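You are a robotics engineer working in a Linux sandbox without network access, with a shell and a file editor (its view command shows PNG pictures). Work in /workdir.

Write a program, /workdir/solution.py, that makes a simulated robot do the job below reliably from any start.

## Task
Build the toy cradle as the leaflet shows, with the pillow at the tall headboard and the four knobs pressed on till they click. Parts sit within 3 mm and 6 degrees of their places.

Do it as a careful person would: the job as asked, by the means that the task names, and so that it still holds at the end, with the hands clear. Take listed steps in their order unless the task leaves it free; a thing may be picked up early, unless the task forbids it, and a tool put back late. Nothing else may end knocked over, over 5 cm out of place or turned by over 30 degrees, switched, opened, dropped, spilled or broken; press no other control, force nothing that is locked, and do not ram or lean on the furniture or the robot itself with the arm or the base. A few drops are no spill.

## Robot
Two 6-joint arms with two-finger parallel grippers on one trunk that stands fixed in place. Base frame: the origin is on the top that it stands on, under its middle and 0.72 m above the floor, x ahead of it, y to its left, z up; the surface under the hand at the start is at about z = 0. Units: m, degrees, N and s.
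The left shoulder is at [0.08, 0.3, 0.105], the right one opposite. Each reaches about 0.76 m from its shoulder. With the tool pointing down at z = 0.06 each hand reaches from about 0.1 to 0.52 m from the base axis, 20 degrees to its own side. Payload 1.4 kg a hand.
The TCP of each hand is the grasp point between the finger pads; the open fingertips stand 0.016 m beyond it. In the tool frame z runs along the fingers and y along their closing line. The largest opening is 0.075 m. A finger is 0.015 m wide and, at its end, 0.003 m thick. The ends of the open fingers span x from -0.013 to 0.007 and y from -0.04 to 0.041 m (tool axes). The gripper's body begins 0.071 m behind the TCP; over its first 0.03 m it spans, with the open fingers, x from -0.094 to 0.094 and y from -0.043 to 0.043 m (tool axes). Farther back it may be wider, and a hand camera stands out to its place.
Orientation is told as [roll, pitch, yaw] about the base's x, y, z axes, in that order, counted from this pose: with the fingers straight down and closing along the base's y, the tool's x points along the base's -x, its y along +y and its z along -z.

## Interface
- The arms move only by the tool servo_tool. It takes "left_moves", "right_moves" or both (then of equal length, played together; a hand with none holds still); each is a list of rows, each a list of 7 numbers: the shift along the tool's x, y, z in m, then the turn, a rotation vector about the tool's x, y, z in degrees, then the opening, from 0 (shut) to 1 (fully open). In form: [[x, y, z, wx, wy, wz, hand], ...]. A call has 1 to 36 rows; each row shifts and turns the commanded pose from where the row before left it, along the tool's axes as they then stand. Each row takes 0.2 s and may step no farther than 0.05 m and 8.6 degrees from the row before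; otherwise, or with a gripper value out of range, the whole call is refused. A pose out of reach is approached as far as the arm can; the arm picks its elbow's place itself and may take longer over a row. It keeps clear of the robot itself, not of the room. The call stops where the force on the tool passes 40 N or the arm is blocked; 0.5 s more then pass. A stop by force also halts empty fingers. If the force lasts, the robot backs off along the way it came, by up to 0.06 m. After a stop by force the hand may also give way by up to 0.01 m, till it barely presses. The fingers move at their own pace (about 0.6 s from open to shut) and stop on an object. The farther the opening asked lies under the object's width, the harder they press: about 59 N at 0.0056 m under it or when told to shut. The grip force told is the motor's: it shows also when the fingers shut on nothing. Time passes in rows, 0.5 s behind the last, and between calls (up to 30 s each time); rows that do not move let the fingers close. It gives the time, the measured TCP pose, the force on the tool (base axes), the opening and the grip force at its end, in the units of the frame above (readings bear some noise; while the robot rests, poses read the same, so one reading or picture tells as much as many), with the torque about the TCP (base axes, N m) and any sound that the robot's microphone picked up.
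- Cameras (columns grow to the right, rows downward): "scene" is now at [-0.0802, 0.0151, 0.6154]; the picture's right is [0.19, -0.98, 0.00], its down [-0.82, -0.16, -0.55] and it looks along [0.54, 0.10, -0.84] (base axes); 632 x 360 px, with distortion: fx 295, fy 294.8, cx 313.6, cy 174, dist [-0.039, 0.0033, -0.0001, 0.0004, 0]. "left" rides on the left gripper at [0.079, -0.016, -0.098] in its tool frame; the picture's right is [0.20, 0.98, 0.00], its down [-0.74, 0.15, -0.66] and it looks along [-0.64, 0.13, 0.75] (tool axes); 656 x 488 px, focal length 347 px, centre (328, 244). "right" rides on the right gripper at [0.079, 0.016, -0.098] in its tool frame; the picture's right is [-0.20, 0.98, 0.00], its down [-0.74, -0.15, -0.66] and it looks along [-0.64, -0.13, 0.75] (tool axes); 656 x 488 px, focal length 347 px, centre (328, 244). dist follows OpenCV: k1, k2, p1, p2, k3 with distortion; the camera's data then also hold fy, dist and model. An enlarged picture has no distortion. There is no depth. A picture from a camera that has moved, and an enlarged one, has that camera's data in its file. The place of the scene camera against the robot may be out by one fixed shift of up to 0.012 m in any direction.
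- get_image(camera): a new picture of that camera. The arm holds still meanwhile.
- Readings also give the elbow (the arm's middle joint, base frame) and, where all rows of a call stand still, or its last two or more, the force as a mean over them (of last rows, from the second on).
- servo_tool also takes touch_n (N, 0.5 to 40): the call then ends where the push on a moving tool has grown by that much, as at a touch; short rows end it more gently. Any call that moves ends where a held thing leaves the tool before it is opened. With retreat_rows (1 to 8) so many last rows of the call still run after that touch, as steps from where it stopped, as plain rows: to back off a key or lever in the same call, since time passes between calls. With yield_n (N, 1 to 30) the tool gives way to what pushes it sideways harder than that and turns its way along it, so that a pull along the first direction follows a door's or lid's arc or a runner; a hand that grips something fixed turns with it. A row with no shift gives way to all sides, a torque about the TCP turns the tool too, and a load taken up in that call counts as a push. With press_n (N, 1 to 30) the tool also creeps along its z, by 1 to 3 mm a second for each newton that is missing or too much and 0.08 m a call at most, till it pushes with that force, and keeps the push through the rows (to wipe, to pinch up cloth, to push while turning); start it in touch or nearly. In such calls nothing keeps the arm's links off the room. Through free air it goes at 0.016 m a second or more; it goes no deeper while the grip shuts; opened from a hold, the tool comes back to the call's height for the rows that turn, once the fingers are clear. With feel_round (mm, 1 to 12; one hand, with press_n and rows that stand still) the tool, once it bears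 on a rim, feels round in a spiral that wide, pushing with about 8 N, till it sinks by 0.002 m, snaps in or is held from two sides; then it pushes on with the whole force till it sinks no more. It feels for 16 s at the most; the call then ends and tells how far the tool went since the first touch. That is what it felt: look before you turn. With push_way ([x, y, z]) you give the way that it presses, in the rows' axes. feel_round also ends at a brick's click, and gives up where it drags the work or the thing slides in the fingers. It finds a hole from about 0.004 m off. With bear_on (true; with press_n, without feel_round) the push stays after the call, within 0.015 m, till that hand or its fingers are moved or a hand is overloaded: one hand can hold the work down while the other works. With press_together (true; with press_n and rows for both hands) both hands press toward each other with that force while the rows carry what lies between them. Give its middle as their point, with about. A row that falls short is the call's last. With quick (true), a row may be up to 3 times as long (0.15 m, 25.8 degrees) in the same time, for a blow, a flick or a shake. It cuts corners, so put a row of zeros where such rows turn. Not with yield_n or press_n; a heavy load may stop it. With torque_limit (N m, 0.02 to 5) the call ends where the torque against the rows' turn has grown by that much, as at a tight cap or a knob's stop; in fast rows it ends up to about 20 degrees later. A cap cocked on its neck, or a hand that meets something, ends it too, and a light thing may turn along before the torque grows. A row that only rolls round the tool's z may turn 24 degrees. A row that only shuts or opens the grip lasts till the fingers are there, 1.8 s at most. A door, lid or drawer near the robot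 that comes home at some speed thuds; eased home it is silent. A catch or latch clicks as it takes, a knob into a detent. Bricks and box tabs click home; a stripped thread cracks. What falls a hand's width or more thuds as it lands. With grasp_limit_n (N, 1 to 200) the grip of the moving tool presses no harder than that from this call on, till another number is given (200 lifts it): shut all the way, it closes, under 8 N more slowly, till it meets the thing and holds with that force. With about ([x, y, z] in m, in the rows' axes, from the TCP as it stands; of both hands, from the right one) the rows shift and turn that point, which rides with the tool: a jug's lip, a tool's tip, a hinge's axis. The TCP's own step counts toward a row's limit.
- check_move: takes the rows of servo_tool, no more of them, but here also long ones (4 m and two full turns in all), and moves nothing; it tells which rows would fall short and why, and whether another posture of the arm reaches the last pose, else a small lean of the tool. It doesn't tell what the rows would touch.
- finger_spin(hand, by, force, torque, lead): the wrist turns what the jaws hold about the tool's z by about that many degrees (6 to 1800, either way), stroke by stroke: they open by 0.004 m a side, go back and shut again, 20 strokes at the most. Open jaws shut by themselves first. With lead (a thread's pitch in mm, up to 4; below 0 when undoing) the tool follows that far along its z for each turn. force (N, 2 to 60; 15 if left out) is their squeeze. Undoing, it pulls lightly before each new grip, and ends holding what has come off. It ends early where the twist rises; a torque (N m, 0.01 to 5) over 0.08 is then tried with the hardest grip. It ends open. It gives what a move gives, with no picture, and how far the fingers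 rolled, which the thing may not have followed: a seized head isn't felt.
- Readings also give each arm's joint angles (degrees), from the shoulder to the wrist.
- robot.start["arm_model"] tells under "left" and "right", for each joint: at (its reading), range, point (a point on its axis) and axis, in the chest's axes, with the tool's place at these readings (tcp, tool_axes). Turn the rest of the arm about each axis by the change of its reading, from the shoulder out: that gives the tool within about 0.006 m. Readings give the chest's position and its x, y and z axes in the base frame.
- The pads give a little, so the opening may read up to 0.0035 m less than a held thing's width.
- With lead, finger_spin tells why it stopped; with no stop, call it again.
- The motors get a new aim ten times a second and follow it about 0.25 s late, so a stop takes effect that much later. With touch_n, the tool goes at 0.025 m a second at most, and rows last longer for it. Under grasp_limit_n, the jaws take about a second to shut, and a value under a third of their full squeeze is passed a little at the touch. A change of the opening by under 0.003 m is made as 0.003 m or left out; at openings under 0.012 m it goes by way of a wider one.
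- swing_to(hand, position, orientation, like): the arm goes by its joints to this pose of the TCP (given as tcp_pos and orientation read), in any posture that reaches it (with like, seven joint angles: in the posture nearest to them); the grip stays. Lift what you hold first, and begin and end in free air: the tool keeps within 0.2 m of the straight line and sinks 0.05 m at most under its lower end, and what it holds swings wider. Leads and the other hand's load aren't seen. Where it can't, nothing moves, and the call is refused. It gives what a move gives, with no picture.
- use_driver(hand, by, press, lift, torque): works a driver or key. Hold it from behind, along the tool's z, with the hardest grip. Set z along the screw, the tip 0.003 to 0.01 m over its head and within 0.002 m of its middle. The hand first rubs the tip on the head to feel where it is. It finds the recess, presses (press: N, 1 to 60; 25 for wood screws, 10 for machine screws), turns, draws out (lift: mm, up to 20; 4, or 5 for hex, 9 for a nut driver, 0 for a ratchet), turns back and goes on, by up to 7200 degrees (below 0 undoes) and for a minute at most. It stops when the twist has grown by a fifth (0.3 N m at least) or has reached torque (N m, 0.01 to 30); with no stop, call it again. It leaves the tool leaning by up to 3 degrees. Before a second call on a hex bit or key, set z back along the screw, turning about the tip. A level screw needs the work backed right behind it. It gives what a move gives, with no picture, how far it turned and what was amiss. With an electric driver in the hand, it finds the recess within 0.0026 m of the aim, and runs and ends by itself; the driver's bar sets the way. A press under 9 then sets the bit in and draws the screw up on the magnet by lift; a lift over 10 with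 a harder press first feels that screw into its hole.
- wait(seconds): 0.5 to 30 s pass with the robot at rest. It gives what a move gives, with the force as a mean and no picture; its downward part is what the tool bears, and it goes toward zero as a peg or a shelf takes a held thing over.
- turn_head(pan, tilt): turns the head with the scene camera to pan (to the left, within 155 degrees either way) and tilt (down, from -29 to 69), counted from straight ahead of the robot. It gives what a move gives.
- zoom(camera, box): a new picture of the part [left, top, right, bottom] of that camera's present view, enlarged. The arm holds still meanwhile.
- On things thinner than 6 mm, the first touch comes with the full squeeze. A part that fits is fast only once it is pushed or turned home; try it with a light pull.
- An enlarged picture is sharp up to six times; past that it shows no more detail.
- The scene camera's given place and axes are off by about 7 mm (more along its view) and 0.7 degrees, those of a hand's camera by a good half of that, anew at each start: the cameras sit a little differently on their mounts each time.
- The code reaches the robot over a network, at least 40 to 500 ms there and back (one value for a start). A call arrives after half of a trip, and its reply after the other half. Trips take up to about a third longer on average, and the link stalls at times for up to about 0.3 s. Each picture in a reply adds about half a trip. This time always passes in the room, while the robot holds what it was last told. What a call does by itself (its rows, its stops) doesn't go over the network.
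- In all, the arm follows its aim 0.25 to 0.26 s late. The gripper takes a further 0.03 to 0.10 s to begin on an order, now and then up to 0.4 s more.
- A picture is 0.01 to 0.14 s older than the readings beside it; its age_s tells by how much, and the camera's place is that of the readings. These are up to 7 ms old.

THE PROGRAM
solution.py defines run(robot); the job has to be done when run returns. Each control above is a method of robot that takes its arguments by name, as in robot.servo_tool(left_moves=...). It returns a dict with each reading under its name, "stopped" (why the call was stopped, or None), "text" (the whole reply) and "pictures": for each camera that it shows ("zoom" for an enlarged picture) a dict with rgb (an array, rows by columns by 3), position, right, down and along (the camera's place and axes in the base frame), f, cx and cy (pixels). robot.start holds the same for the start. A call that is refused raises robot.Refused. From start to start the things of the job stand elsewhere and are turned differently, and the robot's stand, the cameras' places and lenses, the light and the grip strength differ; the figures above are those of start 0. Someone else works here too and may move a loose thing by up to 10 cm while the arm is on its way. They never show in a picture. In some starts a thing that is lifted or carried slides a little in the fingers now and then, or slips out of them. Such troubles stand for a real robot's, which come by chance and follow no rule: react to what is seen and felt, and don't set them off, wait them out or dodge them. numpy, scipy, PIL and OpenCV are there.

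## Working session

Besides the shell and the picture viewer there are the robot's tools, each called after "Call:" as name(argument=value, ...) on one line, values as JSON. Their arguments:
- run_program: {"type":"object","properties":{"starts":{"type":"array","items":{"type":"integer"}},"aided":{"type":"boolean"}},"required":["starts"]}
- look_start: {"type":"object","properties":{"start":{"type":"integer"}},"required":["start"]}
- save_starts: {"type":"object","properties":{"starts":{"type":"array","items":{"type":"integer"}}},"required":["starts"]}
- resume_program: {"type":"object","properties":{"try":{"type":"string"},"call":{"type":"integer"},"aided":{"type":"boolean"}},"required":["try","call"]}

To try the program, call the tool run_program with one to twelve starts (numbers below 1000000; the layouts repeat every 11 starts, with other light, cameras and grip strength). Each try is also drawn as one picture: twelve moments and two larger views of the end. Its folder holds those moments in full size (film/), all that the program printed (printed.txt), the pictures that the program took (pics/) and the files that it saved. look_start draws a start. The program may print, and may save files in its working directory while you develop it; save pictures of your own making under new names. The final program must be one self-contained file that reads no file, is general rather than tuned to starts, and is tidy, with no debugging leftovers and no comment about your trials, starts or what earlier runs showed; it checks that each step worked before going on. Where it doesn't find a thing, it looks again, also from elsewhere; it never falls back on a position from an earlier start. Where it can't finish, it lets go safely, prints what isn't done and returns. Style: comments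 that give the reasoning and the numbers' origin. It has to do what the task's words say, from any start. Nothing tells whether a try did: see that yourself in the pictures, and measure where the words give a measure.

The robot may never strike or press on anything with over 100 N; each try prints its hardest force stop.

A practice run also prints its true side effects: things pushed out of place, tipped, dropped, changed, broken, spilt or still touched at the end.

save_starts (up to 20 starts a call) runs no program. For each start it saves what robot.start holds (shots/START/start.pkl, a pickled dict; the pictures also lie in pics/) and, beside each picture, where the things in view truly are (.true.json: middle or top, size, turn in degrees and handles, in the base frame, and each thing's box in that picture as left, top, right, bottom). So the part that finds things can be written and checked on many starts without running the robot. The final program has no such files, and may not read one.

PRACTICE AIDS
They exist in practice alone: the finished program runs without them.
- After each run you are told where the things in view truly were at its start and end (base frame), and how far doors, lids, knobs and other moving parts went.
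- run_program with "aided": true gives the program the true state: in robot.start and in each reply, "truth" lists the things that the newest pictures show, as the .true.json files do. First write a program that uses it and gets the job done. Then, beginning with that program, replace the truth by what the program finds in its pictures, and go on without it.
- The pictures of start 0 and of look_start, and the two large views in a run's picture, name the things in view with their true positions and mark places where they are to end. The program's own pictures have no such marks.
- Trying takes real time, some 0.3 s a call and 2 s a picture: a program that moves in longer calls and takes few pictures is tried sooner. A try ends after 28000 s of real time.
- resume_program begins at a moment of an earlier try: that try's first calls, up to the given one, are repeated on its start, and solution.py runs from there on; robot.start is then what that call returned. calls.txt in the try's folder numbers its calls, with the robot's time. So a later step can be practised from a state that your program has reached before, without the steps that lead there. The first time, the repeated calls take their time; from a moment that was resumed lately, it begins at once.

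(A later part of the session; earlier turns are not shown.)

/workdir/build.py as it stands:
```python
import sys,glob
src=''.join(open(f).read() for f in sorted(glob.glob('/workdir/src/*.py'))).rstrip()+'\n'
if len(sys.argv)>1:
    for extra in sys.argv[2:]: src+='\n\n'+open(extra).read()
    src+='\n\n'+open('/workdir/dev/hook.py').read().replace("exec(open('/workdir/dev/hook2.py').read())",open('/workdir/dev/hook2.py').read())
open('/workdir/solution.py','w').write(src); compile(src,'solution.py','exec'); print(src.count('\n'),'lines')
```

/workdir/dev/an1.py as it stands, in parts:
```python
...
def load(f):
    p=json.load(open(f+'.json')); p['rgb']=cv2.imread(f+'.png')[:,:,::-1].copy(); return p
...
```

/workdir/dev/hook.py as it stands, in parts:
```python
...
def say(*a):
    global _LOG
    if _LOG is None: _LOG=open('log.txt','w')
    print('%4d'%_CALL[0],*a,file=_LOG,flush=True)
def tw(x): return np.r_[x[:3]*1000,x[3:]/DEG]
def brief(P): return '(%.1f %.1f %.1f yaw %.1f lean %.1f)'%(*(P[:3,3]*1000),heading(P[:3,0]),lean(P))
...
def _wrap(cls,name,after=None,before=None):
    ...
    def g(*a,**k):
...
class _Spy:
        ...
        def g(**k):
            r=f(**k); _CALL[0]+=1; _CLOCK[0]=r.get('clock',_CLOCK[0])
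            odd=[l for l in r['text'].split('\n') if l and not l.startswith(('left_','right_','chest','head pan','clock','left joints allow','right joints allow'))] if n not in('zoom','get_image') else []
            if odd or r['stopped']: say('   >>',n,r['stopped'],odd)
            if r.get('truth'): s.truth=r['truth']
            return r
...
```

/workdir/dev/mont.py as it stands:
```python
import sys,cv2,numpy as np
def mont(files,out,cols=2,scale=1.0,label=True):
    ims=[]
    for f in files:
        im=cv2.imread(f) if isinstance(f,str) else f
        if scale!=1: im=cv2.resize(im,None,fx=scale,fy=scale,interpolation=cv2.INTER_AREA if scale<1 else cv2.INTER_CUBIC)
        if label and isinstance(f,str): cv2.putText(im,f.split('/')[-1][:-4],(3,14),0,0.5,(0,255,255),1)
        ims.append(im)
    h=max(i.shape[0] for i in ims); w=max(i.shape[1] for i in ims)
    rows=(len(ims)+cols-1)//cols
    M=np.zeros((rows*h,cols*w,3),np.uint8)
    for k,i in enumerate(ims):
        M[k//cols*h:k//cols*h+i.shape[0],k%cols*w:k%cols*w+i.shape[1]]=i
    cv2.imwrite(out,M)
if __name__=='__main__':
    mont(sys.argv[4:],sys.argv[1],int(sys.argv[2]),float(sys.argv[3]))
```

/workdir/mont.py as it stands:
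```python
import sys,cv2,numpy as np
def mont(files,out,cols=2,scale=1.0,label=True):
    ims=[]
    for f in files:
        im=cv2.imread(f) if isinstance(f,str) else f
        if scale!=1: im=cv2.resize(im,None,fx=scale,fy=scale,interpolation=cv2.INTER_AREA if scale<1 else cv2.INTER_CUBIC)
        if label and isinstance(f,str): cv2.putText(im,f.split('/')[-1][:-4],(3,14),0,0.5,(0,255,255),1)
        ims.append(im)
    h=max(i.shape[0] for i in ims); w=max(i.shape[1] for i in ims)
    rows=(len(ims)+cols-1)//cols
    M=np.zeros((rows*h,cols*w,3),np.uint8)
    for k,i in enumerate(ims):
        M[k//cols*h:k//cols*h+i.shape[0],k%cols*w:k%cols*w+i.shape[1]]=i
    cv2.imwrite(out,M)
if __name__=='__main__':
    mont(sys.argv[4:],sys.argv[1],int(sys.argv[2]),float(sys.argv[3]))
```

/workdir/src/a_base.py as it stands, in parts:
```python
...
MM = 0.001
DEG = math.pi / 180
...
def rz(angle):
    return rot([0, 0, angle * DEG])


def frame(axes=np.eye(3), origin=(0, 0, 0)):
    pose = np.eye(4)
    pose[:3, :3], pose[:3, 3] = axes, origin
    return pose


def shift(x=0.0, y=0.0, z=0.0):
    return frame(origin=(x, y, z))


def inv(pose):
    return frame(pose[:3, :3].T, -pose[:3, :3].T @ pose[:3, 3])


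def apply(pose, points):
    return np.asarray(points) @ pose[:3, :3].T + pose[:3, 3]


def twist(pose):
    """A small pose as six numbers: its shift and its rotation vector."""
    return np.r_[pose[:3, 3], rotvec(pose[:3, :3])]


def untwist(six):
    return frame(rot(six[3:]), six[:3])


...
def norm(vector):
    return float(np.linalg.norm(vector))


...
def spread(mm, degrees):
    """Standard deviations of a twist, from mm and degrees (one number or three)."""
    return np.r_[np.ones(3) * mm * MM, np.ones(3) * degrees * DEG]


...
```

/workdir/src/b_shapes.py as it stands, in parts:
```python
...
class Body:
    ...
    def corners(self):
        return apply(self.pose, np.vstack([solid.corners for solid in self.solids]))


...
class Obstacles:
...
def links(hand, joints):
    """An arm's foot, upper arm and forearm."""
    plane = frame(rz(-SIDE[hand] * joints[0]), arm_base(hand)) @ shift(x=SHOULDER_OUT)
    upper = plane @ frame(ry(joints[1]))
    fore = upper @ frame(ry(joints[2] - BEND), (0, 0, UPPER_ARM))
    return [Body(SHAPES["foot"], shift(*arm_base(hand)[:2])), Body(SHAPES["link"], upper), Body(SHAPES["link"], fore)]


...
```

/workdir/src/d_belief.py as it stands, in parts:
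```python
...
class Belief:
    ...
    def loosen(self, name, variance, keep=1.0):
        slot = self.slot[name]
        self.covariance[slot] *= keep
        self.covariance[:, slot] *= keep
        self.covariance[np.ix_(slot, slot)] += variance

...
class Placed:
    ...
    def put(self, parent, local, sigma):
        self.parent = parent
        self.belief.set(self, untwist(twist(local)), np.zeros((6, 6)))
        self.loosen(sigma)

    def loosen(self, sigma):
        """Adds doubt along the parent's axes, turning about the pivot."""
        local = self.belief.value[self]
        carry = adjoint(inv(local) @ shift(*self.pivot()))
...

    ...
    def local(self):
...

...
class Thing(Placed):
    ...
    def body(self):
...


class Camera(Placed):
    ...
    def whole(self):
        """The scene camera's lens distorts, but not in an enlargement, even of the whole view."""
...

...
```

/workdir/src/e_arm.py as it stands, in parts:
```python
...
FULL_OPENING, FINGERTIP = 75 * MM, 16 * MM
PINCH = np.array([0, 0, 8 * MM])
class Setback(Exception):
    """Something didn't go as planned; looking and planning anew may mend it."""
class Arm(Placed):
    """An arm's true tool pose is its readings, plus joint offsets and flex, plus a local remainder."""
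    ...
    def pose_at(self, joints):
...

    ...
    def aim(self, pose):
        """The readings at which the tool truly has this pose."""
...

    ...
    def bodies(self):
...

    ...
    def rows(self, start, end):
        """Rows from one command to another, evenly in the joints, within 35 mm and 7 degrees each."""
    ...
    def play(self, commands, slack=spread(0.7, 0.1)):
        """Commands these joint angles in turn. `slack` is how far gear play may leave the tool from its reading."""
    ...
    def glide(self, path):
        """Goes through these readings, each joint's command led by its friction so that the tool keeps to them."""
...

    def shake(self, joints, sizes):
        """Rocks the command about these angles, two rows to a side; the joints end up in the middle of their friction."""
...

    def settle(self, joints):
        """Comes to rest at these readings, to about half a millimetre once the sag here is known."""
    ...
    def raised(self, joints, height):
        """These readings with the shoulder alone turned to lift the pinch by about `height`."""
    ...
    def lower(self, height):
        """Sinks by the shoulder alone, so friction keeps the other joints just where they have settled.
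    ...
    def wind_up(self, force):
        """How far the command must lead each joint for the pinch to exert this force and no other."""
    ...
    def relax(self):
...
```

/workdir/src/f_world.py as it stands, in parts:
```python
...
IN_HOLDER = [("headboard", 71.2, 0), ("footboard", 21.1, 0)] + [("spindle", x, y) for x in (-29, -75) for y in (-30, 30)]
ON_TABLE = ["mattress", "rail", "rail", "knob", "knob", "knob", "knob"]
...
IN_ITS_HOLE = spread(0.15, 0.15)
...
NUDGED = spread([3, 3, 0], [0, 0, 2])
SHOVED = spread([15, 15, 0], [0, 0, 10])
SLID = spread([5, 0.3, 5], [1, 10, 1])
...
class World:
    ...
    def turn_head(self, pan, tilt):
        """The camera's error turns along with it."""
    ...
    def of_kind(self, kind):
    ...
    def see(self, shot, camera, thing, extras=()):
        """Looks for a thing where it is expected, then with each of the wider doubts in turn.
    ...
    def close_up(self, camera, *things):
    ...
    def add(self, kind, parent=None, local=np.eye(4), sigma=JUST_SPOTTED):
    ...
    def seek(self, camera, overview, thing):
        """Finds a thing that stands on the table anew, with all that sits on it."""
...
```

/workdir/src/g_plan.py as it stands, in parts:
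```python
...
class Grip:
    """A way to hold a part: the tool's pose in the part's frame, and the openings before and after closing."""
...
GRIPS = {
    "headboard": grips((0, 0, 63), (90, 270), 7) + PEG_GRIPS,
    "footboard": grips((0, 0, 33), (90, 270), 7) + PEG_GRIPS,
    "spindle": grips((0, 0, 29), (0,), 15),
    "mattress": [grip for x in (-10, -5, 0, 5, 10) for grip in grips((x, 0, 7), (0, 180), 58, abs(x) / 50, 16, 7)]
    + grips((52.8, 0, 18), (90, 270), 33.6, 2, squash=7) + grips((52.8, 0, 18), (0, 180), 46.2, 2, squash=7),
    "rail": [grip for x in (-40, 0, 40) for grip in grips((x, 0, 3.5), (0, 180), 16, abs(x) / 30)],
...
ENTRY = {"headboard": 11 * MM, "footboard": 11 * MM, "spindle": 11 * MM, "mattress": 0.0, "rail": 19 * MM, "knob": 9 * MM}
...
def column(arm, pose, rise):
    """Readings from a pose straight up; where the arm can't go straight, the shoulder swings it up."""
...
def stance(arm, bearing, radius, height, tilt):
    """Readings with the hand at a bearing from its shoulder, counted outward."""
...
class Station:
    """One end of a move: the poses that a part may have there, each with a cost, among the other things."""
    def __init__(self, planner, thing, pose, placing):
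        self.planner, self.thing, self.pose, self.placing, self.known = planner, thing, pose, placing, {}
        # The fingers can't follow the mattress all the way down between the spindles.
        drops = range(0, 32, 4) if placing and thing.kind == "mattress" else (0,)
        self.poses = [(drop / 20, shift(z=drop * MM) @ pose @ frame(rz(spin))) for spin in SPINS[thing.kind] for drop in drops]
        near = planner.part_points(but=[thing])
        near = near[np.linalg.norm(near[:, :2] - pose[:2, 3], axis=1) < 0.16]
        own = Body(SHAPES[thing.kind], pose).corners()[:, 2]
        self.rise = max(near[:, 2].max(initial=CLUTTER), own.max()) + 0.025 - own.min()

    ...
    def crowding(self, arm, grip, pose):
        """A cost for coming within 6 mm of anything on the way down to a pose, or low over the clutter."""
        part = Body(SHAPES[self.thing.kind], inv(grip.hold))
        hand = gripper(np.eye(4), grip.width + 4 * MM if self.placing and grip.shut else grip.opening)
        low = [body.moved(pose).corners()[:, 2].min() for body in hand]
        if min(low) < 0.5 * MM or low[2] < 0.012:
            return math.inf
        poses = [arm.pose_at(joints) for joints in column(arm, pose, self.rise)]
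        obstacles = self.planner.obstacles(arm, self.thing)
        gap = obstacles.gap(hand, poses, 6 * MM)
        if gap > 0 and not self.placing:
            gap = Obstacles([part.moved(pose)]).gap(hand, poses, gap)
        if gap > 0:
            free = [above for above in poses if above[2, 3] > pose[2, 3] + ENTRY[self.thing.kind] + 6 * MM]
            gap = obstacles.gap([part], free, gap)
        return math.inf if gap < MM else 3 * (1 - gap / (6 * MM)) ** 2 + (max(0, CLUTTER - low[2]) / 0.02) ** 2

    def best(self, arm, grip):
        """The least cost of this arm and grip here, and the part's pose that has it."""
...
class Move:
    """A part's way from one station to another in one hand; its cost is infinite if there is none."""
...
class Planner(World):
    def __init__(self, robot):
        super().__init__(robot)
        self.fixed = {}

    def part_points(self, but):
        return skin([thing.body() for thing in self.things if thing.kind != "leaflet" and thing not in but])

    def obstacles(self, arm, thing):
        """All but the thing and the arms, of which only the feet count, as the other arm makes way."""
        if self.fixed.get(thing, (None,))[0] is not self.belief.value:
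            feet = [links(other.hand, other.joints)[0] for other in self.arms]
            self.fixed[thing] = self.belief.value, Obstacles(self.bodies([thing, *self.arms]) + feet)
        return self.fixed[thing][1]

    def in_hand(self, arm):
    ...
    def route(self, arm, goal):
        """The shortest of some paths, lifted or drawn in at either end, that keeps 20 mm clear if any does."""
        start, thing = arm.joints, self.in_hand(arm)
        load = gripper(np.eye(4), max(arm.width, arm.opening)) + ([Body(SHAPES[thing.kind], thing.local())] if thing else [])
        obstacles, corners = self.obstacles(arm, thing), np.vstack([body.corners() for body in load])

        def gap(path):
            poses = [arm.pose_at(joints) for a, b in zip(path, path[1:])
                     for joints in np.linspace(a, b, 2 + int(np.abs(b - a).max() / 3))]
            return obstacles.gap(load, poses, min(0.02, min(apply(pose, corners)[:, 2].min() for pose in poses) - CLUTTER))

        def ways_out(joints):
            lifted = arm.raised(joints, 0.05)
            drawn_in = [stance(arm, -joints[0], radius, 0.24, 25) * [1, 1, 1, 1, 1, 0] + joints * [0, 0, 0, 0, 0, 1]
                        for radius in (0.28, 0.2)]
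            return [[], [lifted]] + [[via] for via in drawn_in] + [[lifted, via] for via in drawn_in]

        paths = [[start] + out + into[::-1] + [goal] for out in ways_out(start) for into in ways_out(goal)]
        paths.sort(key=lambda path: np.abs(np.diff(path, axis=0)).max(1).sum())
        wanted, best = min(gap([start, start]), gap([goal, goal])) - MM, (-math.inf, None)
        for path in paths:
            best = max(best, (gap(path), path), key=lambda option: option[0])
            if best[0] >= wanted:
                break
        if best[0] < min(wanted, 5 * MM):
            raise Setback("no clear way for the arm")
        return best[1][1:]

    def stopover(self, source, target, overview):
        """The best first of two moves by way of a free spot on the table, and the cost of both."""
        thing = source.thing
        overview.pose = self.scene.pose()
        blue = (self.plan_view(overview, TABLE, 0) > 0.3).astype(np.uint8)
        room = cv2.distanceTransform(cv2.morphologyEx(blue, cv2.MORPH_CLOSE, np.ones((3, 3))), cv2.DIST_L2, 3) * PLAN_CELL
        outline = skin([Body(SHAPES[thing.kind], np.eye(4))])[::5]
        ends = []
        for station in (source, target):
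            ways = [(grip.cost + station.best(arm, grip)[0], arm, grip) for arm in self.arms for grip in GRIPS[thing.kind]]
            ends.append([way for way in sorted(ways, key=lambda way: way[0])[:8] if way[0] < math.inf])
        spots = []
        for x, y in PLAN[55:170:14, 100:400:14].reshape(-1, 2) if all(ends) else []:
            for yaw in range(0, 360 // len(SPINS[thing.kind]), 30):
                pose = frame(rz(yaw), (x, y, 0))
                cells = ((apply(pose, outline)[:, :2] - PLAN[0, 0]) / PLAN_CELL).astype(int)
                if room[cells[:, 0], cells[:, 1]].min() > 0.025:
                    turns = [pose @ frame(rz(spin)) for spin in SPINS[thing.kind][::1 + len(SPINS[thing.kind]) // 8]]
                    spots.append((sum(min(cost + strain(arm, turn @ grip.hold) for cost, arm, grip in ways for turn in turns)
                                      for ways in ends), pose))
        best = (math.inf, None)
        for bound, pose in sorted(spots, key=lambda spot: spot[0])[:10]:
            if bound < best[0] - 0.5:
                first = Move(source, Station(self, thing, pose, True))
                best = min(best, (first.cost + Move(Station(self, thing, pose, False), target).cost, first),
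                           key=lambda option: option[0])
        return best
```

View /workdir/tmp/l.png

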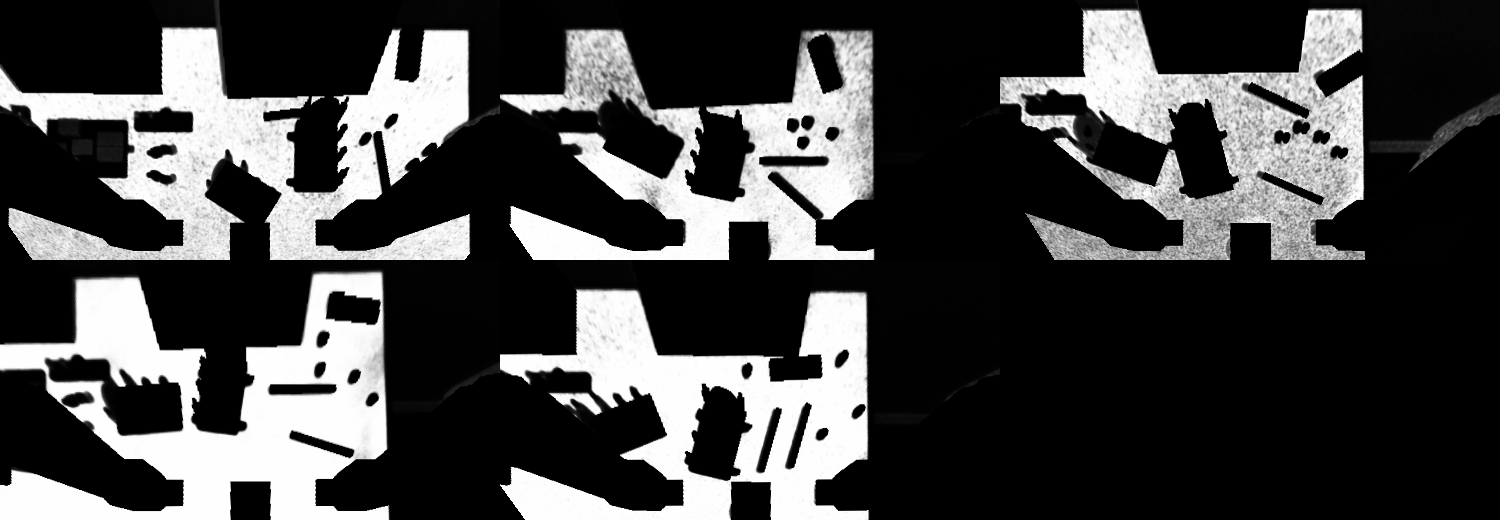

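```bash
cd /workdir; python3 - <<'E'
def sub(f,a,b):
    s=open(f).read(); assert s.count(a)>=1,(f,a,s.count(a)); open(f,'w').write(s.replace(a,b))
sub('src/g_plan.py','(52.8, 0, 18)','(52.8, 0, 20.5)')
sub('src/g_plan.py','PLAN[55:170:14, 100:400:14]','PLAN[45:190:7, 90:410:7]')
sub('src/g_plan.py','.min() > 0.025:','.min() > 0.012:')
sub('src/g_plan.py','[:8] if way[0]','[:5] if way[0]')
sub('src/g_plan.py','''    def __init__(self, robot):
        super().__init__(robot)
        self.fixed = {}

''','')
sub('src/g_plan.py','''        if self.fixed.get(thing, (None,))[0] is not self.belief.value:
            feet = [links(other.hand, other.joints)[0] for other in self.arms]
            self.fixed[thing] = self.belief.value, Obstacles(self.bodies([thing, *self.arms]) + feet)
        return self.fixed[thing][1]
''','''        return Obstacles(self.bodies([thing, *self.arms]) + [links(arm.hand, arm.joints)[0] for arm in self.arms])
''')
sub('src/g_plan.py','def obstacles(self, arm, thing)','def obstacles(self, thing)')
sub('src/g_plan.py','self.obstacles(arm, thing)','self.obstacles(thing)')
sub('src/g_plan.py','''        obstacles = self.planner.obstacles(arm, self.thing)
        gap = obstacles.gap(''','''        gap = self.obstacles.gap(''')
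sub('src/g_plan.py','gap = obstacles.gap([part]','gap = self.obstacles.gap([part]')
sub('src/g_plan.py','''        near = planner.part_points(''','''        self.obstacles = planner.obstacles(thing)
        near = planner.part_points(''')
E
cat > src/h_job.py <<'E'
# ---------------------------------------------------------------- the job

# The leaflet's steps 2 to 6: each part's place on the cradle's floor, in mm.
STEPS = [[("headboard", 84, 0, 36), ("footboard", -84, 0, 36)],
         [("spindle", x, y, 36) for x in (-28, 28) for y in (-45, 45)],
         [("mattress", 0, 0, 36)],
         [("rail", 0, y, 102) for y in (-45, 45)],
         [("knob", x, y, 112) for x in (-84, 84) for y in (-45, 45)]]
# Doubts about a part just gripped (tool axes), just let go in its seat, and just let fall.
GRIPPED = spread([0.7, 0.15, 0.7], [0.3, 1, 0.3])
LET_GO = spread([0.6, 0.6, 2.5], [1.5, 1.5, 0.5])
LET_FALL = spread([4, 4, 1.5], [1, 1, 4])
HOVER = 7 * MM


def key_points(kind):
    """The points of a part that have to meet their places."""
    return np.array({"headboard": [[0, -45, -11], [0, 45, -11]], "footboard": [[0, -45, -11], [0, 45, -11]],
                     "spindle": [[0, 0, -11]], "mattress": [[-40, 0, 0], [40, 0, 0]],
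                     "rail": [[-84, 0, 0], [84, 0, 0]], "knob": [[0, 0, 0]]}[kind]) * MM


class Builder(Planner):
    def __init__(self, robot):
        super().__init__(robot)
        self.floor = None

    # ---- getting about and looking

    def travel(self, arm, goal):
        arm.glide(self.route(arm, goal))

    def park(self, arm):
        """Out to the side, where the arm neither hides the table nor is in the other's way."""
        goal = stance(arm, 100, 0.38, 0.2, 20)
        if np.abs(goal - arm.joints).max() > 10:
            self.travel(arm, goal)

    def look(self, arm, things, twice=False):
        """Updates (thing, wider doubts) pairs from the hand's camera, and `twice` from the scene camera too."""
        shots = [(arm.camera.whole(), arm.camera)]
        if twice:
            shots.append((self.close_up(self.scene, *[thing for thing, _ in things]), self.scene))
        seen = [[self.see(shot, camera, thing, doubts) for thing, doubts in things] for shot, camera in shots]
        return [any(views) for views in zip(*seen)]

    def find(self, kinds):
        """Looks for these things from the head, then from each hand at several bearings; gives those not found."""
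        views = [(None, 0)] + [(arm, bearing) for bearing in (65, 15, -40) for arm in self.arms[::-1]]
        for arm, bearing in views:
            for other in self.arms:
                if other is not arm:
                    self.park(other)
            if arm:
                self.travel(arm, stance(arm, bearing, 0.19, 0.16, 0))
            camera = arm.camera if arm else self.scene
            overview, missing = camera.whole(), []
            for kind in kinds:
                thing = self.add(kind)
                for part, x, y in IN_HOLDER if kind == "holder" else []:
                    self.add(part, thing, shift(x * MM, y * MM, 16 * MM), IN_ITS_HOLE)
                if not self.seek(camera, overview, thing) and kind != "leaflet":
                    missing.append(kind)
            kinds = missing
            if not kinds:
                break
        return kinds

    def survey(self):
        self.turn_head(0, 55)
        for arm in self.arms:
            # The fingers in its own picture tell how the camera sits on the hand.
            self.see(arm.camera.whole(), arm.camera, arm)
            arm.glide(column(arm, arm.pose(), 0.05)[1:] + [stance(arm, 0, 0.28, 0.24, 25)])
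        missing = self.find(["floor", "leaflet", "leaflet", "holder"] + ON_TABLE)
        self.floor = self.of_kind("floor")[0]
        return missing

    # ---- fine positioning

    def home_in(self, arm, goal, points, height, tolerance, look):
        """Settles and looks till the shoulder alone would bring some points of the tool down to their goal.

        `goal` gives the tool's pose from what is known at the time. Returns the height left to sink.
        """
        for _ in range(5):
            arm.settle(arm.raised(arm.aim(goal()), height))
            look()
            wanted, left = apply(goal(), points), 0.0
            for _ in range(3):
                miss = apply(arm.pose_at(arm.raised(arm.joints, -left)), points) - wanted
                left += miss[:, 2].mean()
            self.miss = miss
            if np.linalg.norm(miss[:, :2], axis=1).max() < tolerance:
                break
        return left

    def descend(self, arm, pose, height):
        """Goes down the column over a pose, to some height above it."""
        above = shift(z=height) @ pose
        rise = arm.pose()[2, 3] - above[2, 3]
        if rise > 0:
            path = column(arm, pose, rise + height)
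            arm.glide([joints for joints in path[-2::-1] if arm.pose_at(joints)[2, 3] > above[2, 3] + 3 * MM]
                      + [arm.raised(arm.aim(pose), height) if height < 2 * HOVER else arm.aim(above)])

    def ascend(self, arm, rise):
        arm.glide(column(arm, arm.pose(), rise)[1:])

    # ---- taking a part

    def pick(self, move):
        arm, grip, thing = move.arm, move.grip, move.source.thing
        planned = thing.pose()
        hold = inv(planned) @ move.source.best(arm, grip)[1] @ grip.hold
        base = thing.parent or thing
        arm.opening = grip.opening
        self.travel(arm, column(arm, planned @ hold, move.source.rise)[-1])
        if not self.look(arm, [(base, (NUDGED, SHOVED))])[0]:
            raise Lost(base)
        if norm((inv(planned) @ thing.pose())[:3, 3]) > 0.03:
            raise Setback("the part has moved")

        def goal():
            return thing.pose() @ hold

        def look():
            if not self.look(arm, [(base, (NUDGED,))])[0]:
                raise Lost(base)

        tips = np.array([[0, side * grip.opening / 4, FINGERTIP] for side in (-1, 1)])
        clear = thing.body().corners()[:, 2].max() + 8 * MM - apply(goal(), tips)[:, 2].min()
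        self.descend(arm, goal(), clear)
        arm.settle(arm.joints)
        look()
        self.descend(arm, goal(), HOVER)
        arm.lower(self.home_in(arm, goal, tips, HOVER, 0.9 * MM, look))
        self.grasp(arm, thing, grip, hold)
        self.ascend(arm, move.source.rise)
        base.loosen(NUDGED) if base is not thing else None
        self.check_hold(arm, thing)

    def grasp(self, arm, thing, grip, hold):
        """Shuts the fingers. They centre and square the part; along the pads it stays where it was."""
        off = twist(shift(*-PINCH) @ inv(arm.pose()) @ thing.pose() @ hold @ shift(*PINCH)) * [1, 0, 1, 0, 1, 0]
        arm.grip(grip.shut)
        if not grip.shut and not -4 * MM < arm.width - grip.width < 2 * MM:
            arm.grip(grip.opening)
            raise Setback("the fingers didn't close on the " + thing.kind)
        thing.put(arm, shift(*PINCH) @ untwist(off) @ shift(*-PINCH) @ inv(hold), GRIPPED)
        thing.done, arm.grip_used = False, grip

    def check_hold(self, arm, thing):
        if not self.look(arm, [(thing, (SLID,))], twice=True)[0]:
            raise Setback("the part isn't seen in the hand")

    # ---- putting a part down

    def carry(self, arm, thing, pose):
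        """Takes the held part over a pose; gives the turn or height at which it is best put there, and the column's rise."""
        used, target = arm.grip_used, Station(self, thing, pose, True)
        cost, chosen = target.best(arm, Grip(inv(thing.local()), used.width, 0, used.opening, used.shut))
        if cost == math.inf:
            raise Setback("the part can't be placed as it is held")
        self.travel(arm, column(arm, chosen @ inv(thing.local()), target.rise - (chosen[2, 3] - pose[2, 3]))[-1])
        return inv(pose) @ chosen, target.rise

    def release(self, arm, thing, parent, local, doubt, rise):
        grip = arm.grip_used
        arm.grip(grip.width + 4 * MM if grip.shut else grip.opening)
        thing.put(parent, local, doubt)
        self.ascend(arm, rise)

    def set_down(self, arm, thing, spot):
        """Stands the held part on the table."""
        turn, rise = self.carry(arm, thing, spot)
        pose = spot @ frame(turn[:3, :3])

        def goal():
            return pose @ inv(thing.local())

        self.descend(arm, goal(), 2 * HOVER)
        points = apply(thing.local(), key_points(thing.kind))
        arm.lower(self.home_in(arm, goal, points, 1.5 * HOVER, 2 * MM, lambda: self.check_hold(arm, thing)) + 2 * MM)
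        self.release(arm, thing, None, pose, NUDGED, rise)
        self.look(arm, [(thing, (SHOVED,))])

    def fit_in(self, arm, thing, seat):
        """Brings the held part into its seat on the floor, lets go and sees whether it sits."""
        floor, kind = self.floor, thing.kind
        turn, rise = self.carry(arm, thing, floor.pose() @ seat)
        place = seat @ turn

        def goal(height=ENTRY[kind]):
            return floor.pose() @ shift(z=height) @ place @ inv(thing.local())

        def height():
            return (inv(floor.pose() @ place) @ thing.pose())[2, 3]

        def look():
            floor_seen, part_seen = self.look(arm, [(floor, (NUDGED, SHOVED)), (thing, (SLID,))], twice=True)
            if not floor_seen:
                raise Lost(floor)

        look()
        points = apply(thing.local(), key_points(kind))
        if kind == "mattress":
            arm.settle(arm.joints)
            look()
            self.descend(arm, goal(), HOVER)
            arm.lower(self.home_in(arm, goal, points, HOVER, 0.8 * MM, look))
            self.release(arm, thing, floor, seat, LET_FALL, rise)
        else:
            self.descend(arm, goal(), 1.5 * HOVER)
            for attempt in range(4):
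                arm.lower(self.home_in(arm, goal, points, HOVER, 0.5 * MM, look) + 5 * MM)
                if height() < ENTRY[kind] - 3 * MM:
                    break
                arm.glide([arm.raised(arm.joints, 1.5 * HOVER)])
                floor.loosen(NUDGED)
            else:
                raise Setback("the " + kind + " didn't find its seat")
            self.sink(arm, goal, height)
            if kind == "knob":
                self.press(arm, seat)
            arm.relax()
            self.release(arm, thing, floor, seat @ frame(turn[:3, :3]), LET_GO, rise)
        floor.loosen(NUDGED)
        return self.sits(arm, thing, seat @ frame(turn[:3, :3]))

    def sink(self, arm, goal, height):
        """Goes straight down to the seat and a little beyond, rocking the joints so that none sticks."""
        start = arm.pose()
        for left in np.linspace(height(), -1.5 * MM, 2 + int(height() / (3 * MM)))[1:]:
            arm.shake(arm.aim(goal(left)), [0.9, 0.9])

    def press(self, arm, seat):
        """Pushes a knob on, ever harder till it clicks."""
        rest, clicks = arm.joints + arm.sag, arm.clicks
        for force in range(6, 37, 3):
            arm.play([rest + arm.wind_up(np.array([0, 0, -force]))] * 2)
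            if arm.clicks > clicks:
                return
        raise Setback("no click")

    def sits(self, arm, thing, seat):
        seen = self.look(arm, [(self.floor, (SHOVED,)), (thing, (LET_FALL,))], twice=True)[1]
        off = twist(inv(seat) @ thing.local())
        self.off = off
        thing.done = seen and norm(off[:3]) < 2 * MM and norm(off[3:]) < 3.5 * DEG
        if thing.done and thing.kind != "mattress":
            thing.put(self.floor, seat, IN_ITS_HOLE)
        return thing.done

    # ---- the whole

    def moves(self, kind, seat):
        return [Move(Station(self, thing, thing.pose(), False), Station(self, thing, self.floor.pose() @ seat, True))
                for thing in self.of_kind(kind) if not thing.done]

    def choose_head_end(self):
        """The floor's ends are alike, so the headboard goes where boards and mattress are best got in."""
        costs = []
        for _ in range(2):
            self.floor.put(None, self.floor.pose() @ frame(rz(180)), NUDGED)
            costs.append(sum(min([limit] + [move.cost for move in self.moves(kind, shift(x * MM, y * MM, z * MM))])
                             for (kind, x, y, z), limit in zip(STEPS[0] + STEPS[2], (50, 50, 8))))
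        if costs[0] < costs[1]:
            self.floor.put(None, self.floor.pose() @ frame(rz(180)), NUDGED)

    def place_one(self, kind, seat):
        move = min(self.moves(kind, seat), key=lambda move: move.cost)
        thing, first = move.source.thing, None
        if move.cost > 5 and kind in ON_TABLE:
            for arm in self.arms:
                self.park(arm)
            cost, first = self.stopover(move.source, move.target, self.scene.whole())
            first = first if cost + 2 < move.cost else None
        move = first or move
        if move.cost == math.inf:
            raise Setback("no way to bring the " + kind)
        for arm in self.arms:
            if arm is not move.arm:
                self.park(arm)
        self.pick(move)
        if first:
            self.set_down(move.arm, thing, move.target.pose)
            return False
        return self.fit_in(move.arm, thing, seat)

    def build(self):
        self.survey()
        self.choose_head_end()
        self.todo = [(kind, shift(x * MM, y * MM, z * MM)) for step in STEPS for kind, x, y, z in step]
        self.finish()

    def finish(self):
        while self.todo:
            if self.place_one(*self.todo[0]):
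                self.todo.pop(0)
            elif self.of_kind(self.todo[0][0])[0].parent is self.floor:
                self.todo.pop(0)
        for arm in self.arms:
            self.park(arm)


class Lost(Setback):
    def __init__(self, thing):
        super().__init__("the " + thing.kind + " isn't where it was")
        self.thing = thing


def run(robot):
    Builder(robot).build()
E
cat > dev/hook2.py <<'E'
def _tr(w,kind,P):
    T=[t for t in (w.robot.truth or []) if t['name'].endswith(kind)]
    if not T: return ''
    t=min(T,key=lambda t:norm(np.array(t['centre'][:2])-P[:2,3])); return 'TRUE %s yaw %s tilt %s z %s'%(t['centre'],t['yaw'],t.get('tilt'),t.get('foot_top_z'))
def _g(g): h=g.hold; return 'tilt %.0f at %s'%(math.acos(-h[2,2])/DEG*(1 if h[2,0]<0 else -1),apply(h,[0,0,FINGERTIP])*1000)
_wrap(Builder,'pick',before=lambda w,m: say('PICK',m.source.thing.kind,m.arm.hand,'cost %.1f'%m.cost,_g(m.grip),brief(m.source.thing.pose())))
_wrap(Builder,'grasp',lambda r,w,a,t,g,h: say('  grasp w %.1f'%(a.width*1000),'off',tw(twist(t.local()@h))))
_wrap(Builder,'home_in',lambda r,w,a,*k: say('  home_in left %.1f miss'%(r*1000),(w.miss[:,:2]*1000).ravel(),'sag',a.sag))
_wrap(Arm,'settle',lambda r,a,j: say('    settle err',a.joints-j))
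_Z=[0]
_wrap(Arm,'lower',lambda r,a,h: say('  lower %.1f went %.1f F'%(h*1000,(_Z[0]-a.pose()[2,3])*1000),a.force),lambda a,h:_Z.__setitem__(0,a.pose()[2,3]))
_wrap(Builder,'sink',lambda r,w,a,g,h: say('  sink h %.1f'%(h()*1000),'off',tw(twist(inv(g(0))@a.pose())),'F',a.force))
_wrap(Builder,'fit_in',before=lambda w,a,t,s: say('FIT',t.kind,s[:3,3]*1000))
_wrap(Builder,'set_down',before=lambda w,a,t,s: say('SETDOWN',t.kind,brief(s)))
_wrap(Builder,'sits',lambda r,w,a,t,s: say('SITS',r,t.kind,tw(w.off),'floor',brief(w.floor.pose()),_tr(w,'floor',w.floor.pose()),'|',_tr(w,t.kind,t.pose())))
_wrap(Arm,'wind_up',lambda r,a,f: say('    press',f,'pinch',apply(a.pose(),PINCH)*1000,'F',a.force))
_wrap(Planner,'stopover',lambda r,*a: say('stopover',r[0]))
class _P(_p.Pickler):
    def persistent_id(s,o):
        if isinstance(o,_Spy): return 'robot'
        if isinstance(o,type) and globals().get(o.__name__) is o and o.__module__==Arm.__module__: return o.__name__
        if isinstance(o,dict) and 'rgb' in o: return 'lens '+_json.dumps({k:v for k,v in o.items() if k in('f','cx','cy','dist')},default=list)
import json as _json
def _save(w,*a):
    _os.makedirs('state',exist_ok=True); _P(open('state/%d.pkl'%_CALL[0],'wb')).dump(w)
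def _load(f,robot):
    class U(_p.Unpickler):
        def persistent_load(s,i): return robot if i=='robot' else _json.loads(i[5:]) if i.startswith('lens ') else globals()[i]
    return U(open(f,'rb')).load()
_wrap(Builder,'place_one',before=_save)
_run0=run
def run(robot):
    if _os.path.exists('/workdir/dev/resume.txt'):
        r,c=open('/workdir/dev/resume.txt').read().split(); _CALL[0]=int(c)
        w=_load('/workdir/runs/%s/state/%s.pkl'%(r,c),robot); w.finish()
    else: _run0(robot)
E
cat > lg <<'E'
#!/bin/bash
# lg RUN [pattern]: log without the single fits
grep -v '  #[0-9]* ' /workdir/runs/$1*/log.txt | cut -c1-${W:-210}
E
chmod +x lg; python3 build.py dev
```

```text
1642 lines
```

Call:
run_program(starts=[0], aided=true)

```text
start 0: the program ran to its end; ended at 482 s after 268 calls; force stops 0; side effects: cradle mattress is still touched; picture: runs/014_start0/film.png
truly, at the start (base frame, m): cradle floor middle [0.342, 0.091, 0.018], turned -1.0 degrees; headboard middle [0.299, 0.378, 0.054], turned -103.0 degrees; footboard middle [0.288, 0.33, 0.053], turned -103.0 degrees; spindle middle [0.248, 0.287, 0.048], turned -103.0 degrees; spindle middle [0.306, 0.274, 0.048], turned -103.0 degrees; spindle middle [0.238, 0.243, 0.048], turned -103.0 degrees; spindle middle [0.296, 0.229, 0.048], turned -103.0 degrees; cradle mattress middle [0.378, -0.371, 0.013], turned -5.0 degrees; cradle rail middle [0.163, 0.007, 0.005], turned 52.0 degrees; cradle rail middle [0.197, -0.204, 0.005], turned 67.0 degrees; cradle knob middle [0.367, -0.189, 0.012], turned 168.0 degrees; cradle knob middle [0.314, -0.223, 0.012], turned -59.0 degrees; cradle knob middle [0.427, -0.188, 0.012], turned 143.0 degrees; cradle knob middle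 [0.322, -0.271, 0.012], turned -168.0 degrees; peg holder middle [0.283, 0.309, 0.008], turned -103.0 degrees; soother middle [0.438, 0.44, 0.015], turned -90.0 degrees
truly, at the end (base frame, m): cradle floor middle [0.342, 0.091, 0.018], turned -1.0 degrees; headboard middle [0.425, 0.089, 0.074], turned 179.0 degrees; footboard middle [0.258, 0.093, 0.073], turned 179.0 degrees; spindle middle [0.371, 0.135, 0.068], turned -121.0 degrees; spindle middle [0.314, 0.137, 0.068], turned -136.0 degrees; spindle middle [0.369, 0.045, 0.068], turned -106.0 degrees; spindle middle [0.313, 0.047, 0.068], turned -136.0 degrees; cradle mattress middle [0.377, -0.371, 0.013], turned -5.0 degrees; cradle rail middle [0.163, 0.007, 0.005], turned 52.0 degrees; cradle rail middle [0.197, -0.204, 0.005], turned 67.0 degrees; cradle knob middle [0.367, -0.189, 0.012], turned 168.0 degrees; cradle knob middle [0.314, -0.223, 0.012], turned -59.0 degrees; cradle knob middle [0.427, -0.188, 0.012], turned 143.0 degrees; cradle knob middle [0.322, -0.271, 0.012], turned -168.0 degrees; right doll leg middle [0.27, 0.505, 0.016], turned -90.0 degrees; left doll leg middle [0.346, 0.505, 0.016], turned -90.0 degrees
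CRASH Setback('stopped in row 1 (right hand): the held thing left the tool; the comman
```

```bash
cd /workdir; ./lg 014 | sed -n '/PICK/,$p' | head -48; echo ...; ./lg 014 | grep -E 'SITS|sink'; ./lg 014 | tail -32 | grep -v '^ *File\|^    [a-z~^]\|\^\^'
```

```text
  18 PICK headboard left cost 2.1 tilt 20 at [ 0.  0. 63.] (305.9 386.1 15.9 yaw 77.6 lean 0.0)
  22     settle err [-0.3   0.1   0.13 -0.01 -0.14 -0.14]
  25     settle err [-0.02  0.23 -0.07  0.19  0.02 -0.07]
  26   home_in left 5.9 miss [-0.36  0.1  -0.35  0.1 ] sag [ 0.21 -0.21 -0.04 -0.12  0.08  0.14]
  29   lower 5.9 went 7.8 F [-0.7 -0.4 -0.5]
  30   grasp w 5.9 off [-0.87  0.   -1.56  0.   -0.37 -0.  ]
  33 FIT headboard [84.  0. 36.]
  38     settle err [ 0.23  0.05  0.15 -0.03  0.26  0.29]
  41     settle err [ 0.01  0.04  0.15  0.01  0.09 -0.04]
  44     settle err [ 0.02  0.07 -0.26  0.16 -0.07 -0.15]
  47     settle err [ 0.02  0.12  0.05  0.02 -0.03  0.07]
  50     settle err [-0.02 -0.14  0.21 -0.11 -0.03 -0.1 ]
  52   home_in left 7.1 miss [-0.23  0.21 -0.12  0.21] sag [ 0.04 -0.31 -0.22 -0.15 -0.07  0.09]
  56   lower 12.1 went 14.1 F [-1.5  0.3 -1.1]
  58   sink h 0.1 off [ 0.03 -0.24 -0.1  -0.13 -0.25  0.01] F [ 1.3 -0.1  1.3]
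  63 SITS True headboard [ 0.   -0.09  0.07  0.02  0.01  0.15] floor (348.5 95.5 -0.0 yaw -0.6 lean 0.0) TRUE [0.342, 0.091, 0.018] yaw -1.0 tilt 0 z [0.0, 0.036] | TRUE [0.426, 0.089, 0.074] yaw 179.0 tilt 0 z
  63 PICK footboard left cost 0.6 tilt 10 at [ 0.  0. 33.] (290.9 333.4 16.0 yaw 78.1 lean 0.0)
  67     settle err [-0.02 -0.42  0.05 -0.11 -0.16  0.21]
  70     settle err [ 0.09 -0.19  0.17 -0.1   0.01  0.03]
  71   home_in left 7.0 miss [-0.61 -0.24 -0.62 -0.24] sag [-0.    0.09 -0.37 -0.01  0.03 -0.06]
  74   lower 7.0 went 7.0 F [-1.3 -0.6 -0.1]
  75   grasp w 5.9 off [-0.33 -0.    0.07 -0.    0.12 -0.  ]
  78 FIT footboard [-84.   0.  36.]
  83     settle err [ 0.18  0.29 -0.03 -0.02  0.16  0.18]
  86     settle err [-0.07  0.18 -0.18  0.08 -0.12 -0.17]
  89     settle err [-0.02  0.01 -0.02 -0.01 -0.03 -0.05]
  91   home_in left 7.2 miss [-0.03 -0.12  0.09 -0.12] sag [-0.06 -0.23 -0.22 -0.05  0.01 -0.04]
  94   lower 12.2 went 12.3 F [-2.2  0.7 -0.1]
  96   sink h 0.7 off [-0.11  0.17 -0.64  0.01 -0.17 -0.13] F [ 0.6 -1.1  2. ]
 101 SITS True footboard [ 0.03 -0.25  0.19 -0.17 -0.04 -0.02] floor (348.1 94.9 -0.0 yaw -0.3 lean 0.0) TRUE [0.342, 0.091, 0.018] yaw -1.0 tilt 0 z [0.0, 0.036] | TRUE [0.258, 0.093, 0.073] yaw 179.0 tilt 0 z
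 101 PICK spindle left cost 0.0 tilt 20 at [ 0.  0. 29.] (299.4 233.5 16.0 yaw 78.4 lean 0.0)
 105     settle err [ 0.23 -0.03  0.01 -0.18  0.05  0.12]
 108     settle err [-0.13 -0.16 -0.07  0.03 -0.07 -0.06]
 109   home_in left 7.9 miss [ 0.26 -0.14  0.26 -0.14] sag [-0.13 -0.1  -0.18  0.04  0.02 -0.08]
 111   lower 7.9 went 8.4 F [-0.5 -0.4  0. ]
 112   grasp w 12.9 off [-0.05  0.   -0.71 -0.   -0.18 -0.  ]
 115 FIT spindle [-28. -45.  36.]
 120     settle err [-0.06  0.01  0.2  -0.12 -0.07 -0.13]
 123     settle err [-0.14 -0.07  0.03 -0.06 -0.07 -0.12]
 126     settle err [ 0.04 -0.01 -0.   -0.07  0.12  0.02]
 128   home_in left 7.5 miss [ 0.14 -0.05] sag [-0.02 -0.05 -0.32  0.2   0.04  0.07]
 132   lower 12.5 went 14.6 F [-0.9  1.  -0.3]
 134   sink h -0.2 off [ 0.05 -0.65  0.15  0.06  0.25  0.05] F [ 1.7 -0.3 -0.6]
 139 SITS True spindle [-0.15  0.05 -0.09  0.11  0.24 -0.  ] floor (348.0 94.9 -0.0 yaw -0.4 lean 0.0) TRUE [0.342, 0.091, 0.018] yaw -2.0 tilt 0 z [0.0, 0.036] | TRUE [0.313, 0.047, 0.068] yaw -136.0 tilt 0 z 
 139 PICK spindle left cost 0.0 tilt 20 at [ 0.  0. 29.] (309.1 278.8 16.0 yaw 78.5 lean 0.0)
 143     settle err [ 0.07  0.08 -0.13  0.07  0.15  0.16]
 146     settle err [ 0.1  -0.03 -0.15  0.24  0.06 -0.09]
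 147   home_in left 7.8 miss [-0.27  0.41 -0.26  0.41] sag [-0.13 -0.08 -0.14  0.01 -0.11  0.03]
...
  58   sink h 0.1 off [ 0.03 -0.24 -0.1  -0.13 -0.25  0.01] F [ 1.3 -0.1  1.3]
  63 SITS True headboard [ 0.   -0.09  0.07  0.02  0.01  0.15] floor (348.5 95.5 -0.0 yaw -0.6 lean 0.0) TRUE [0.342, 0.091, 0.018] yaw -1.0 tilt 0 z [0.0, 0.036] | TRUE [0.426, 0.089, 0.074] yaw 179.0 tilt 0 z
  96   sink h 0.7 off [-0.11  0.17 -0.64  0.01 -0.17 -0.13] F [ 0.6 -1.1  2. ]
 101 SITS True footboard [ 0.03 -0.25  0.19 -0.17 -0.04 -0.02] floor (348.1 94.9 -0.0 yaw -0.3 lean 0.0) TRUE [0.342, 0.091, 0.018] yaw -1.0 tilt 0 z [0.0, 0.036] | TRUE [0.258, 0.093, 0.073] yaw 179.0 tilt 0 z
 134   sink h -0.2 off [ 0.05 -0.65  0.15  0.06  0.25  0.05] F [ 1.7 -0.3 -0.6]
 139 SITS True spindle [-0.15  0.05 -0.09  0.11  0.24 -0.  ] floor (348.0 94.9 -0.0 yaw -0.4 lean 0.0) TRUE [0.342, 0.091, 0.018] yaw -2.0 tilt 0 z [0.0, 0.036] | TRUE [0.313, 0.047, 0.068] yaw -136.0 tilt 0 z 
 175   sink h -0.3 off [ 0.79  0.26 -0.    0.   -0.09 -0.04] F [-0.2  0.8  0.4]
 180 SITS True spindle [ 0.05  0.47  0.05 -0.13 -0.13  0.02] floor (347.8 95.0 -0.0 yaw -0.3 lean 0.0) TRUE [0.342, 0.091, 0.018] yaw -1.0 tilt 0 z [0.0, 0.036] | TRUE [0.315, 0.137, 0.068] yaw -136.0 tilt 0 z 
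 215   sink h -0.1 off [-0.3  -0.54  0.2   0.04 -0.12  0.06] F [ 0.7 -0.9 -0.3]
 220 SITS True spindle [-0.24 -0.29 -0.18  0.08  0.16  0.01] floor (347.8 94.9 -0.0 yaw -0.3 lean 0.0) TRUE [0.342, 0.091, 0.018] yaw -1.0 tilt 0 z [0.0, 0.036] | TRUE [0.369, 0.045, 0.068] yaw -106.0 tilt 0 z 
 249   sink h -0.1 off [-0.28  0.16  0.09  0.11  0.29 -0.13] F [0.2 0.1 0.3]
 254 SITS True spindle [ 0.04 -0.27 -0.1  -0.17  0.02 -0.02] floor (347.7 95.0 -0.0 yaw -0.3 lean 0.0) TRUE [0.342, 0.091, 0.018] yaw -1.0 tilt 0 z [0.0, 0.036] | TRUE [0.371, 0.135, 0.068] yaw -121.0 tilt 0 z 
<run_path>.Setback: stopped in row 1 (right hand): the held thing left the tool; the commanded pose is now the measured one

 268 END clock 481.5 cpu 37
```

```bash
cd /workdir; grep -n -A32 'PICK mattress' runs/014_start0/log.txt | cut -c1-220 | grep -v 'File\|^[0-9]*-    [a-z~^]\|\^\^'; ls runs/014_start0/fits | tail -4; python3 mont.py tmp/l.png 3 0.8 $(ls runs/014_start0/fits/*.jpg | tail -3) runs/014_start0/fits/0{20,21,24}.jpg
```

```text
285: 256 PICK mattress right cost 0.2 tilt 10 at [-5.  0.  7.] (393.2 -368.4 -0.0 yaw 175.7 lean 0.0)
286- 258       #173 right sees mattress n=174 sup 0.98 fill 0.91 sur 2.0 [15.02  5.23 -2.64  1.16 -1.34 -1.26]
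287- 260     settle err [-0.03 -0.03  0.26 -0.03  0.02 -0.03]
288- 261       #174 right sees mattress n=272 sup 0.96 fill 0.93 sur 0.9 [-0.31  0.11 -0.41  0.01  0.27  0.03]
289- 263     settle err [ 0.06  0.15  0.03 -0.04  0.03  0.03]
290- 264       #175 right sees mattress n=319 sup 0.95 fill 0.94 sur 0.6 [-0.2   0.38  0.38  0.04 -0.02  0.02]
291- 264   home_in left 5.7 miss [0.02 0.64 0.01 0.64] sag [-0.02 -0.08 -0.19  0.05 -0.03  0.  ]
292- 267   lower 5.7 went 5.5 F [-1.3  0.8  0. ]
293- 268    >> servo_tool stopped in row 1 (right hand): the held thing left the tool; the commanded pose is now the measured one ['stopped in row 1 (right hand): the held thing left the tool; the commanded pose is now t
294- 268 !! grasp Setback stopped in row 1 (right hand): the held thing left the tool; the commanded pose is now the measured one 
295- 268 CRASH Traceback (most recent call last):
303-    Builder(robot).build()
172.jpg
173.jpg
174.jpg
175.jpg
```

View /workdir/tmp/l.png

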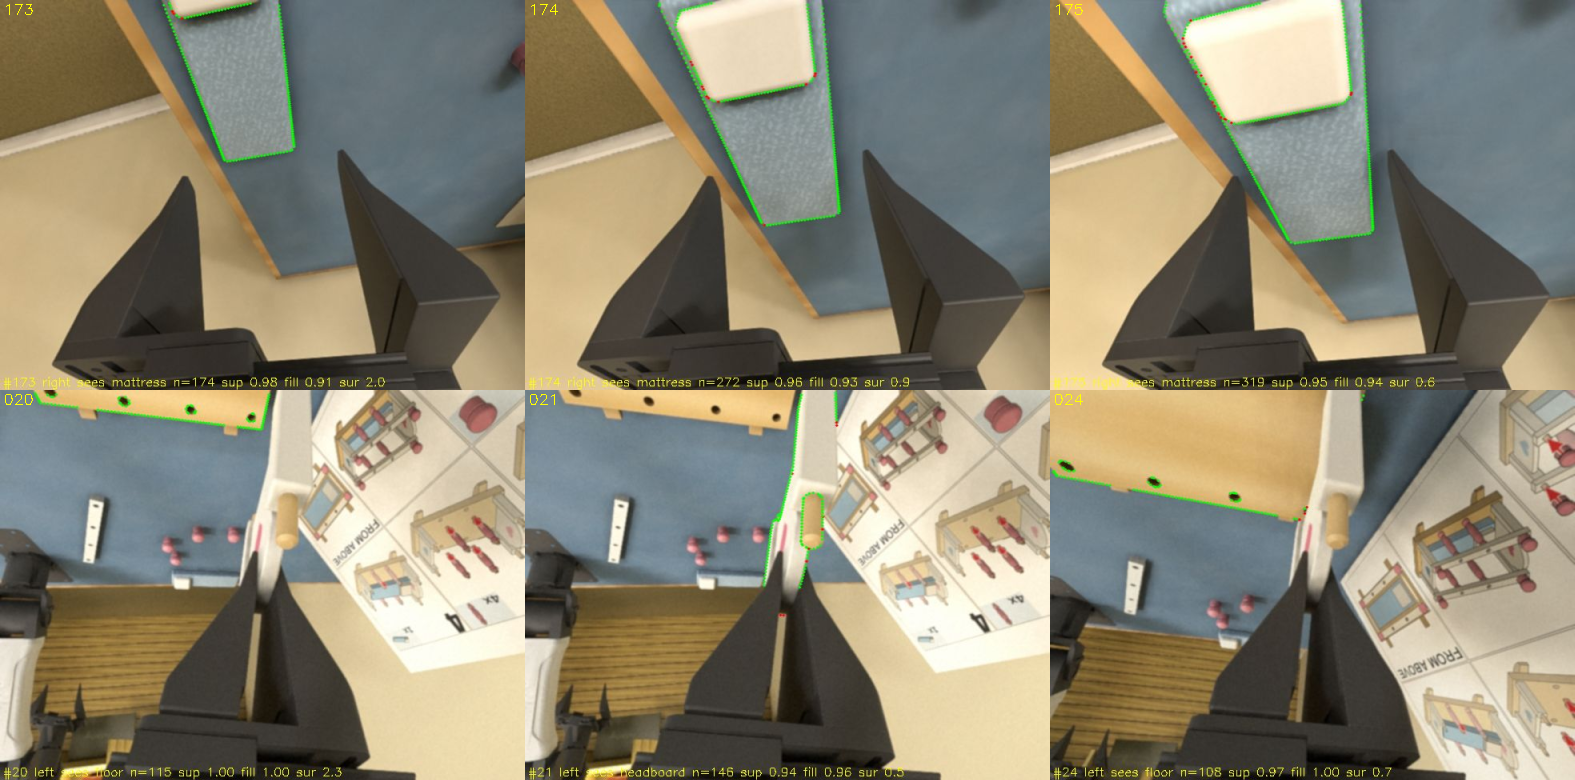

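```bash
cd /workdir; cat > solution.py <<'E'
def run(robot):
    def go(rows,**k):
        r=robot.servo_tool(right_moves=rows,**k); print(k,rows[0],len(rows),'w',r['right_width'],'f',r['right_grip_force'],'z',r['right_tcp_pos'][2],(r['stopped'] or '')[:50]); return r
    Z=[0]*6
    go([Z+[51/75]]); go([Z+[51/75]]*3); go([Z+[1]])
    go([Z+[0]],grasp_limit_n=12); go([Z+[0]]*3); go([Z+[1]])
    go([Z+[54/75]],grasp_limit_n=200); go([Z+[54/75]]*3); go([Z+[50/75]]); go([Z+[1]])
    go([Z+[w/75] for w in (66,60,57,54,51,51,51)]); go([[0,0,-.01,0,0,0,51/75]]*5); go([Z+[51/75]]*10)
E
```

```text
(no output)
```

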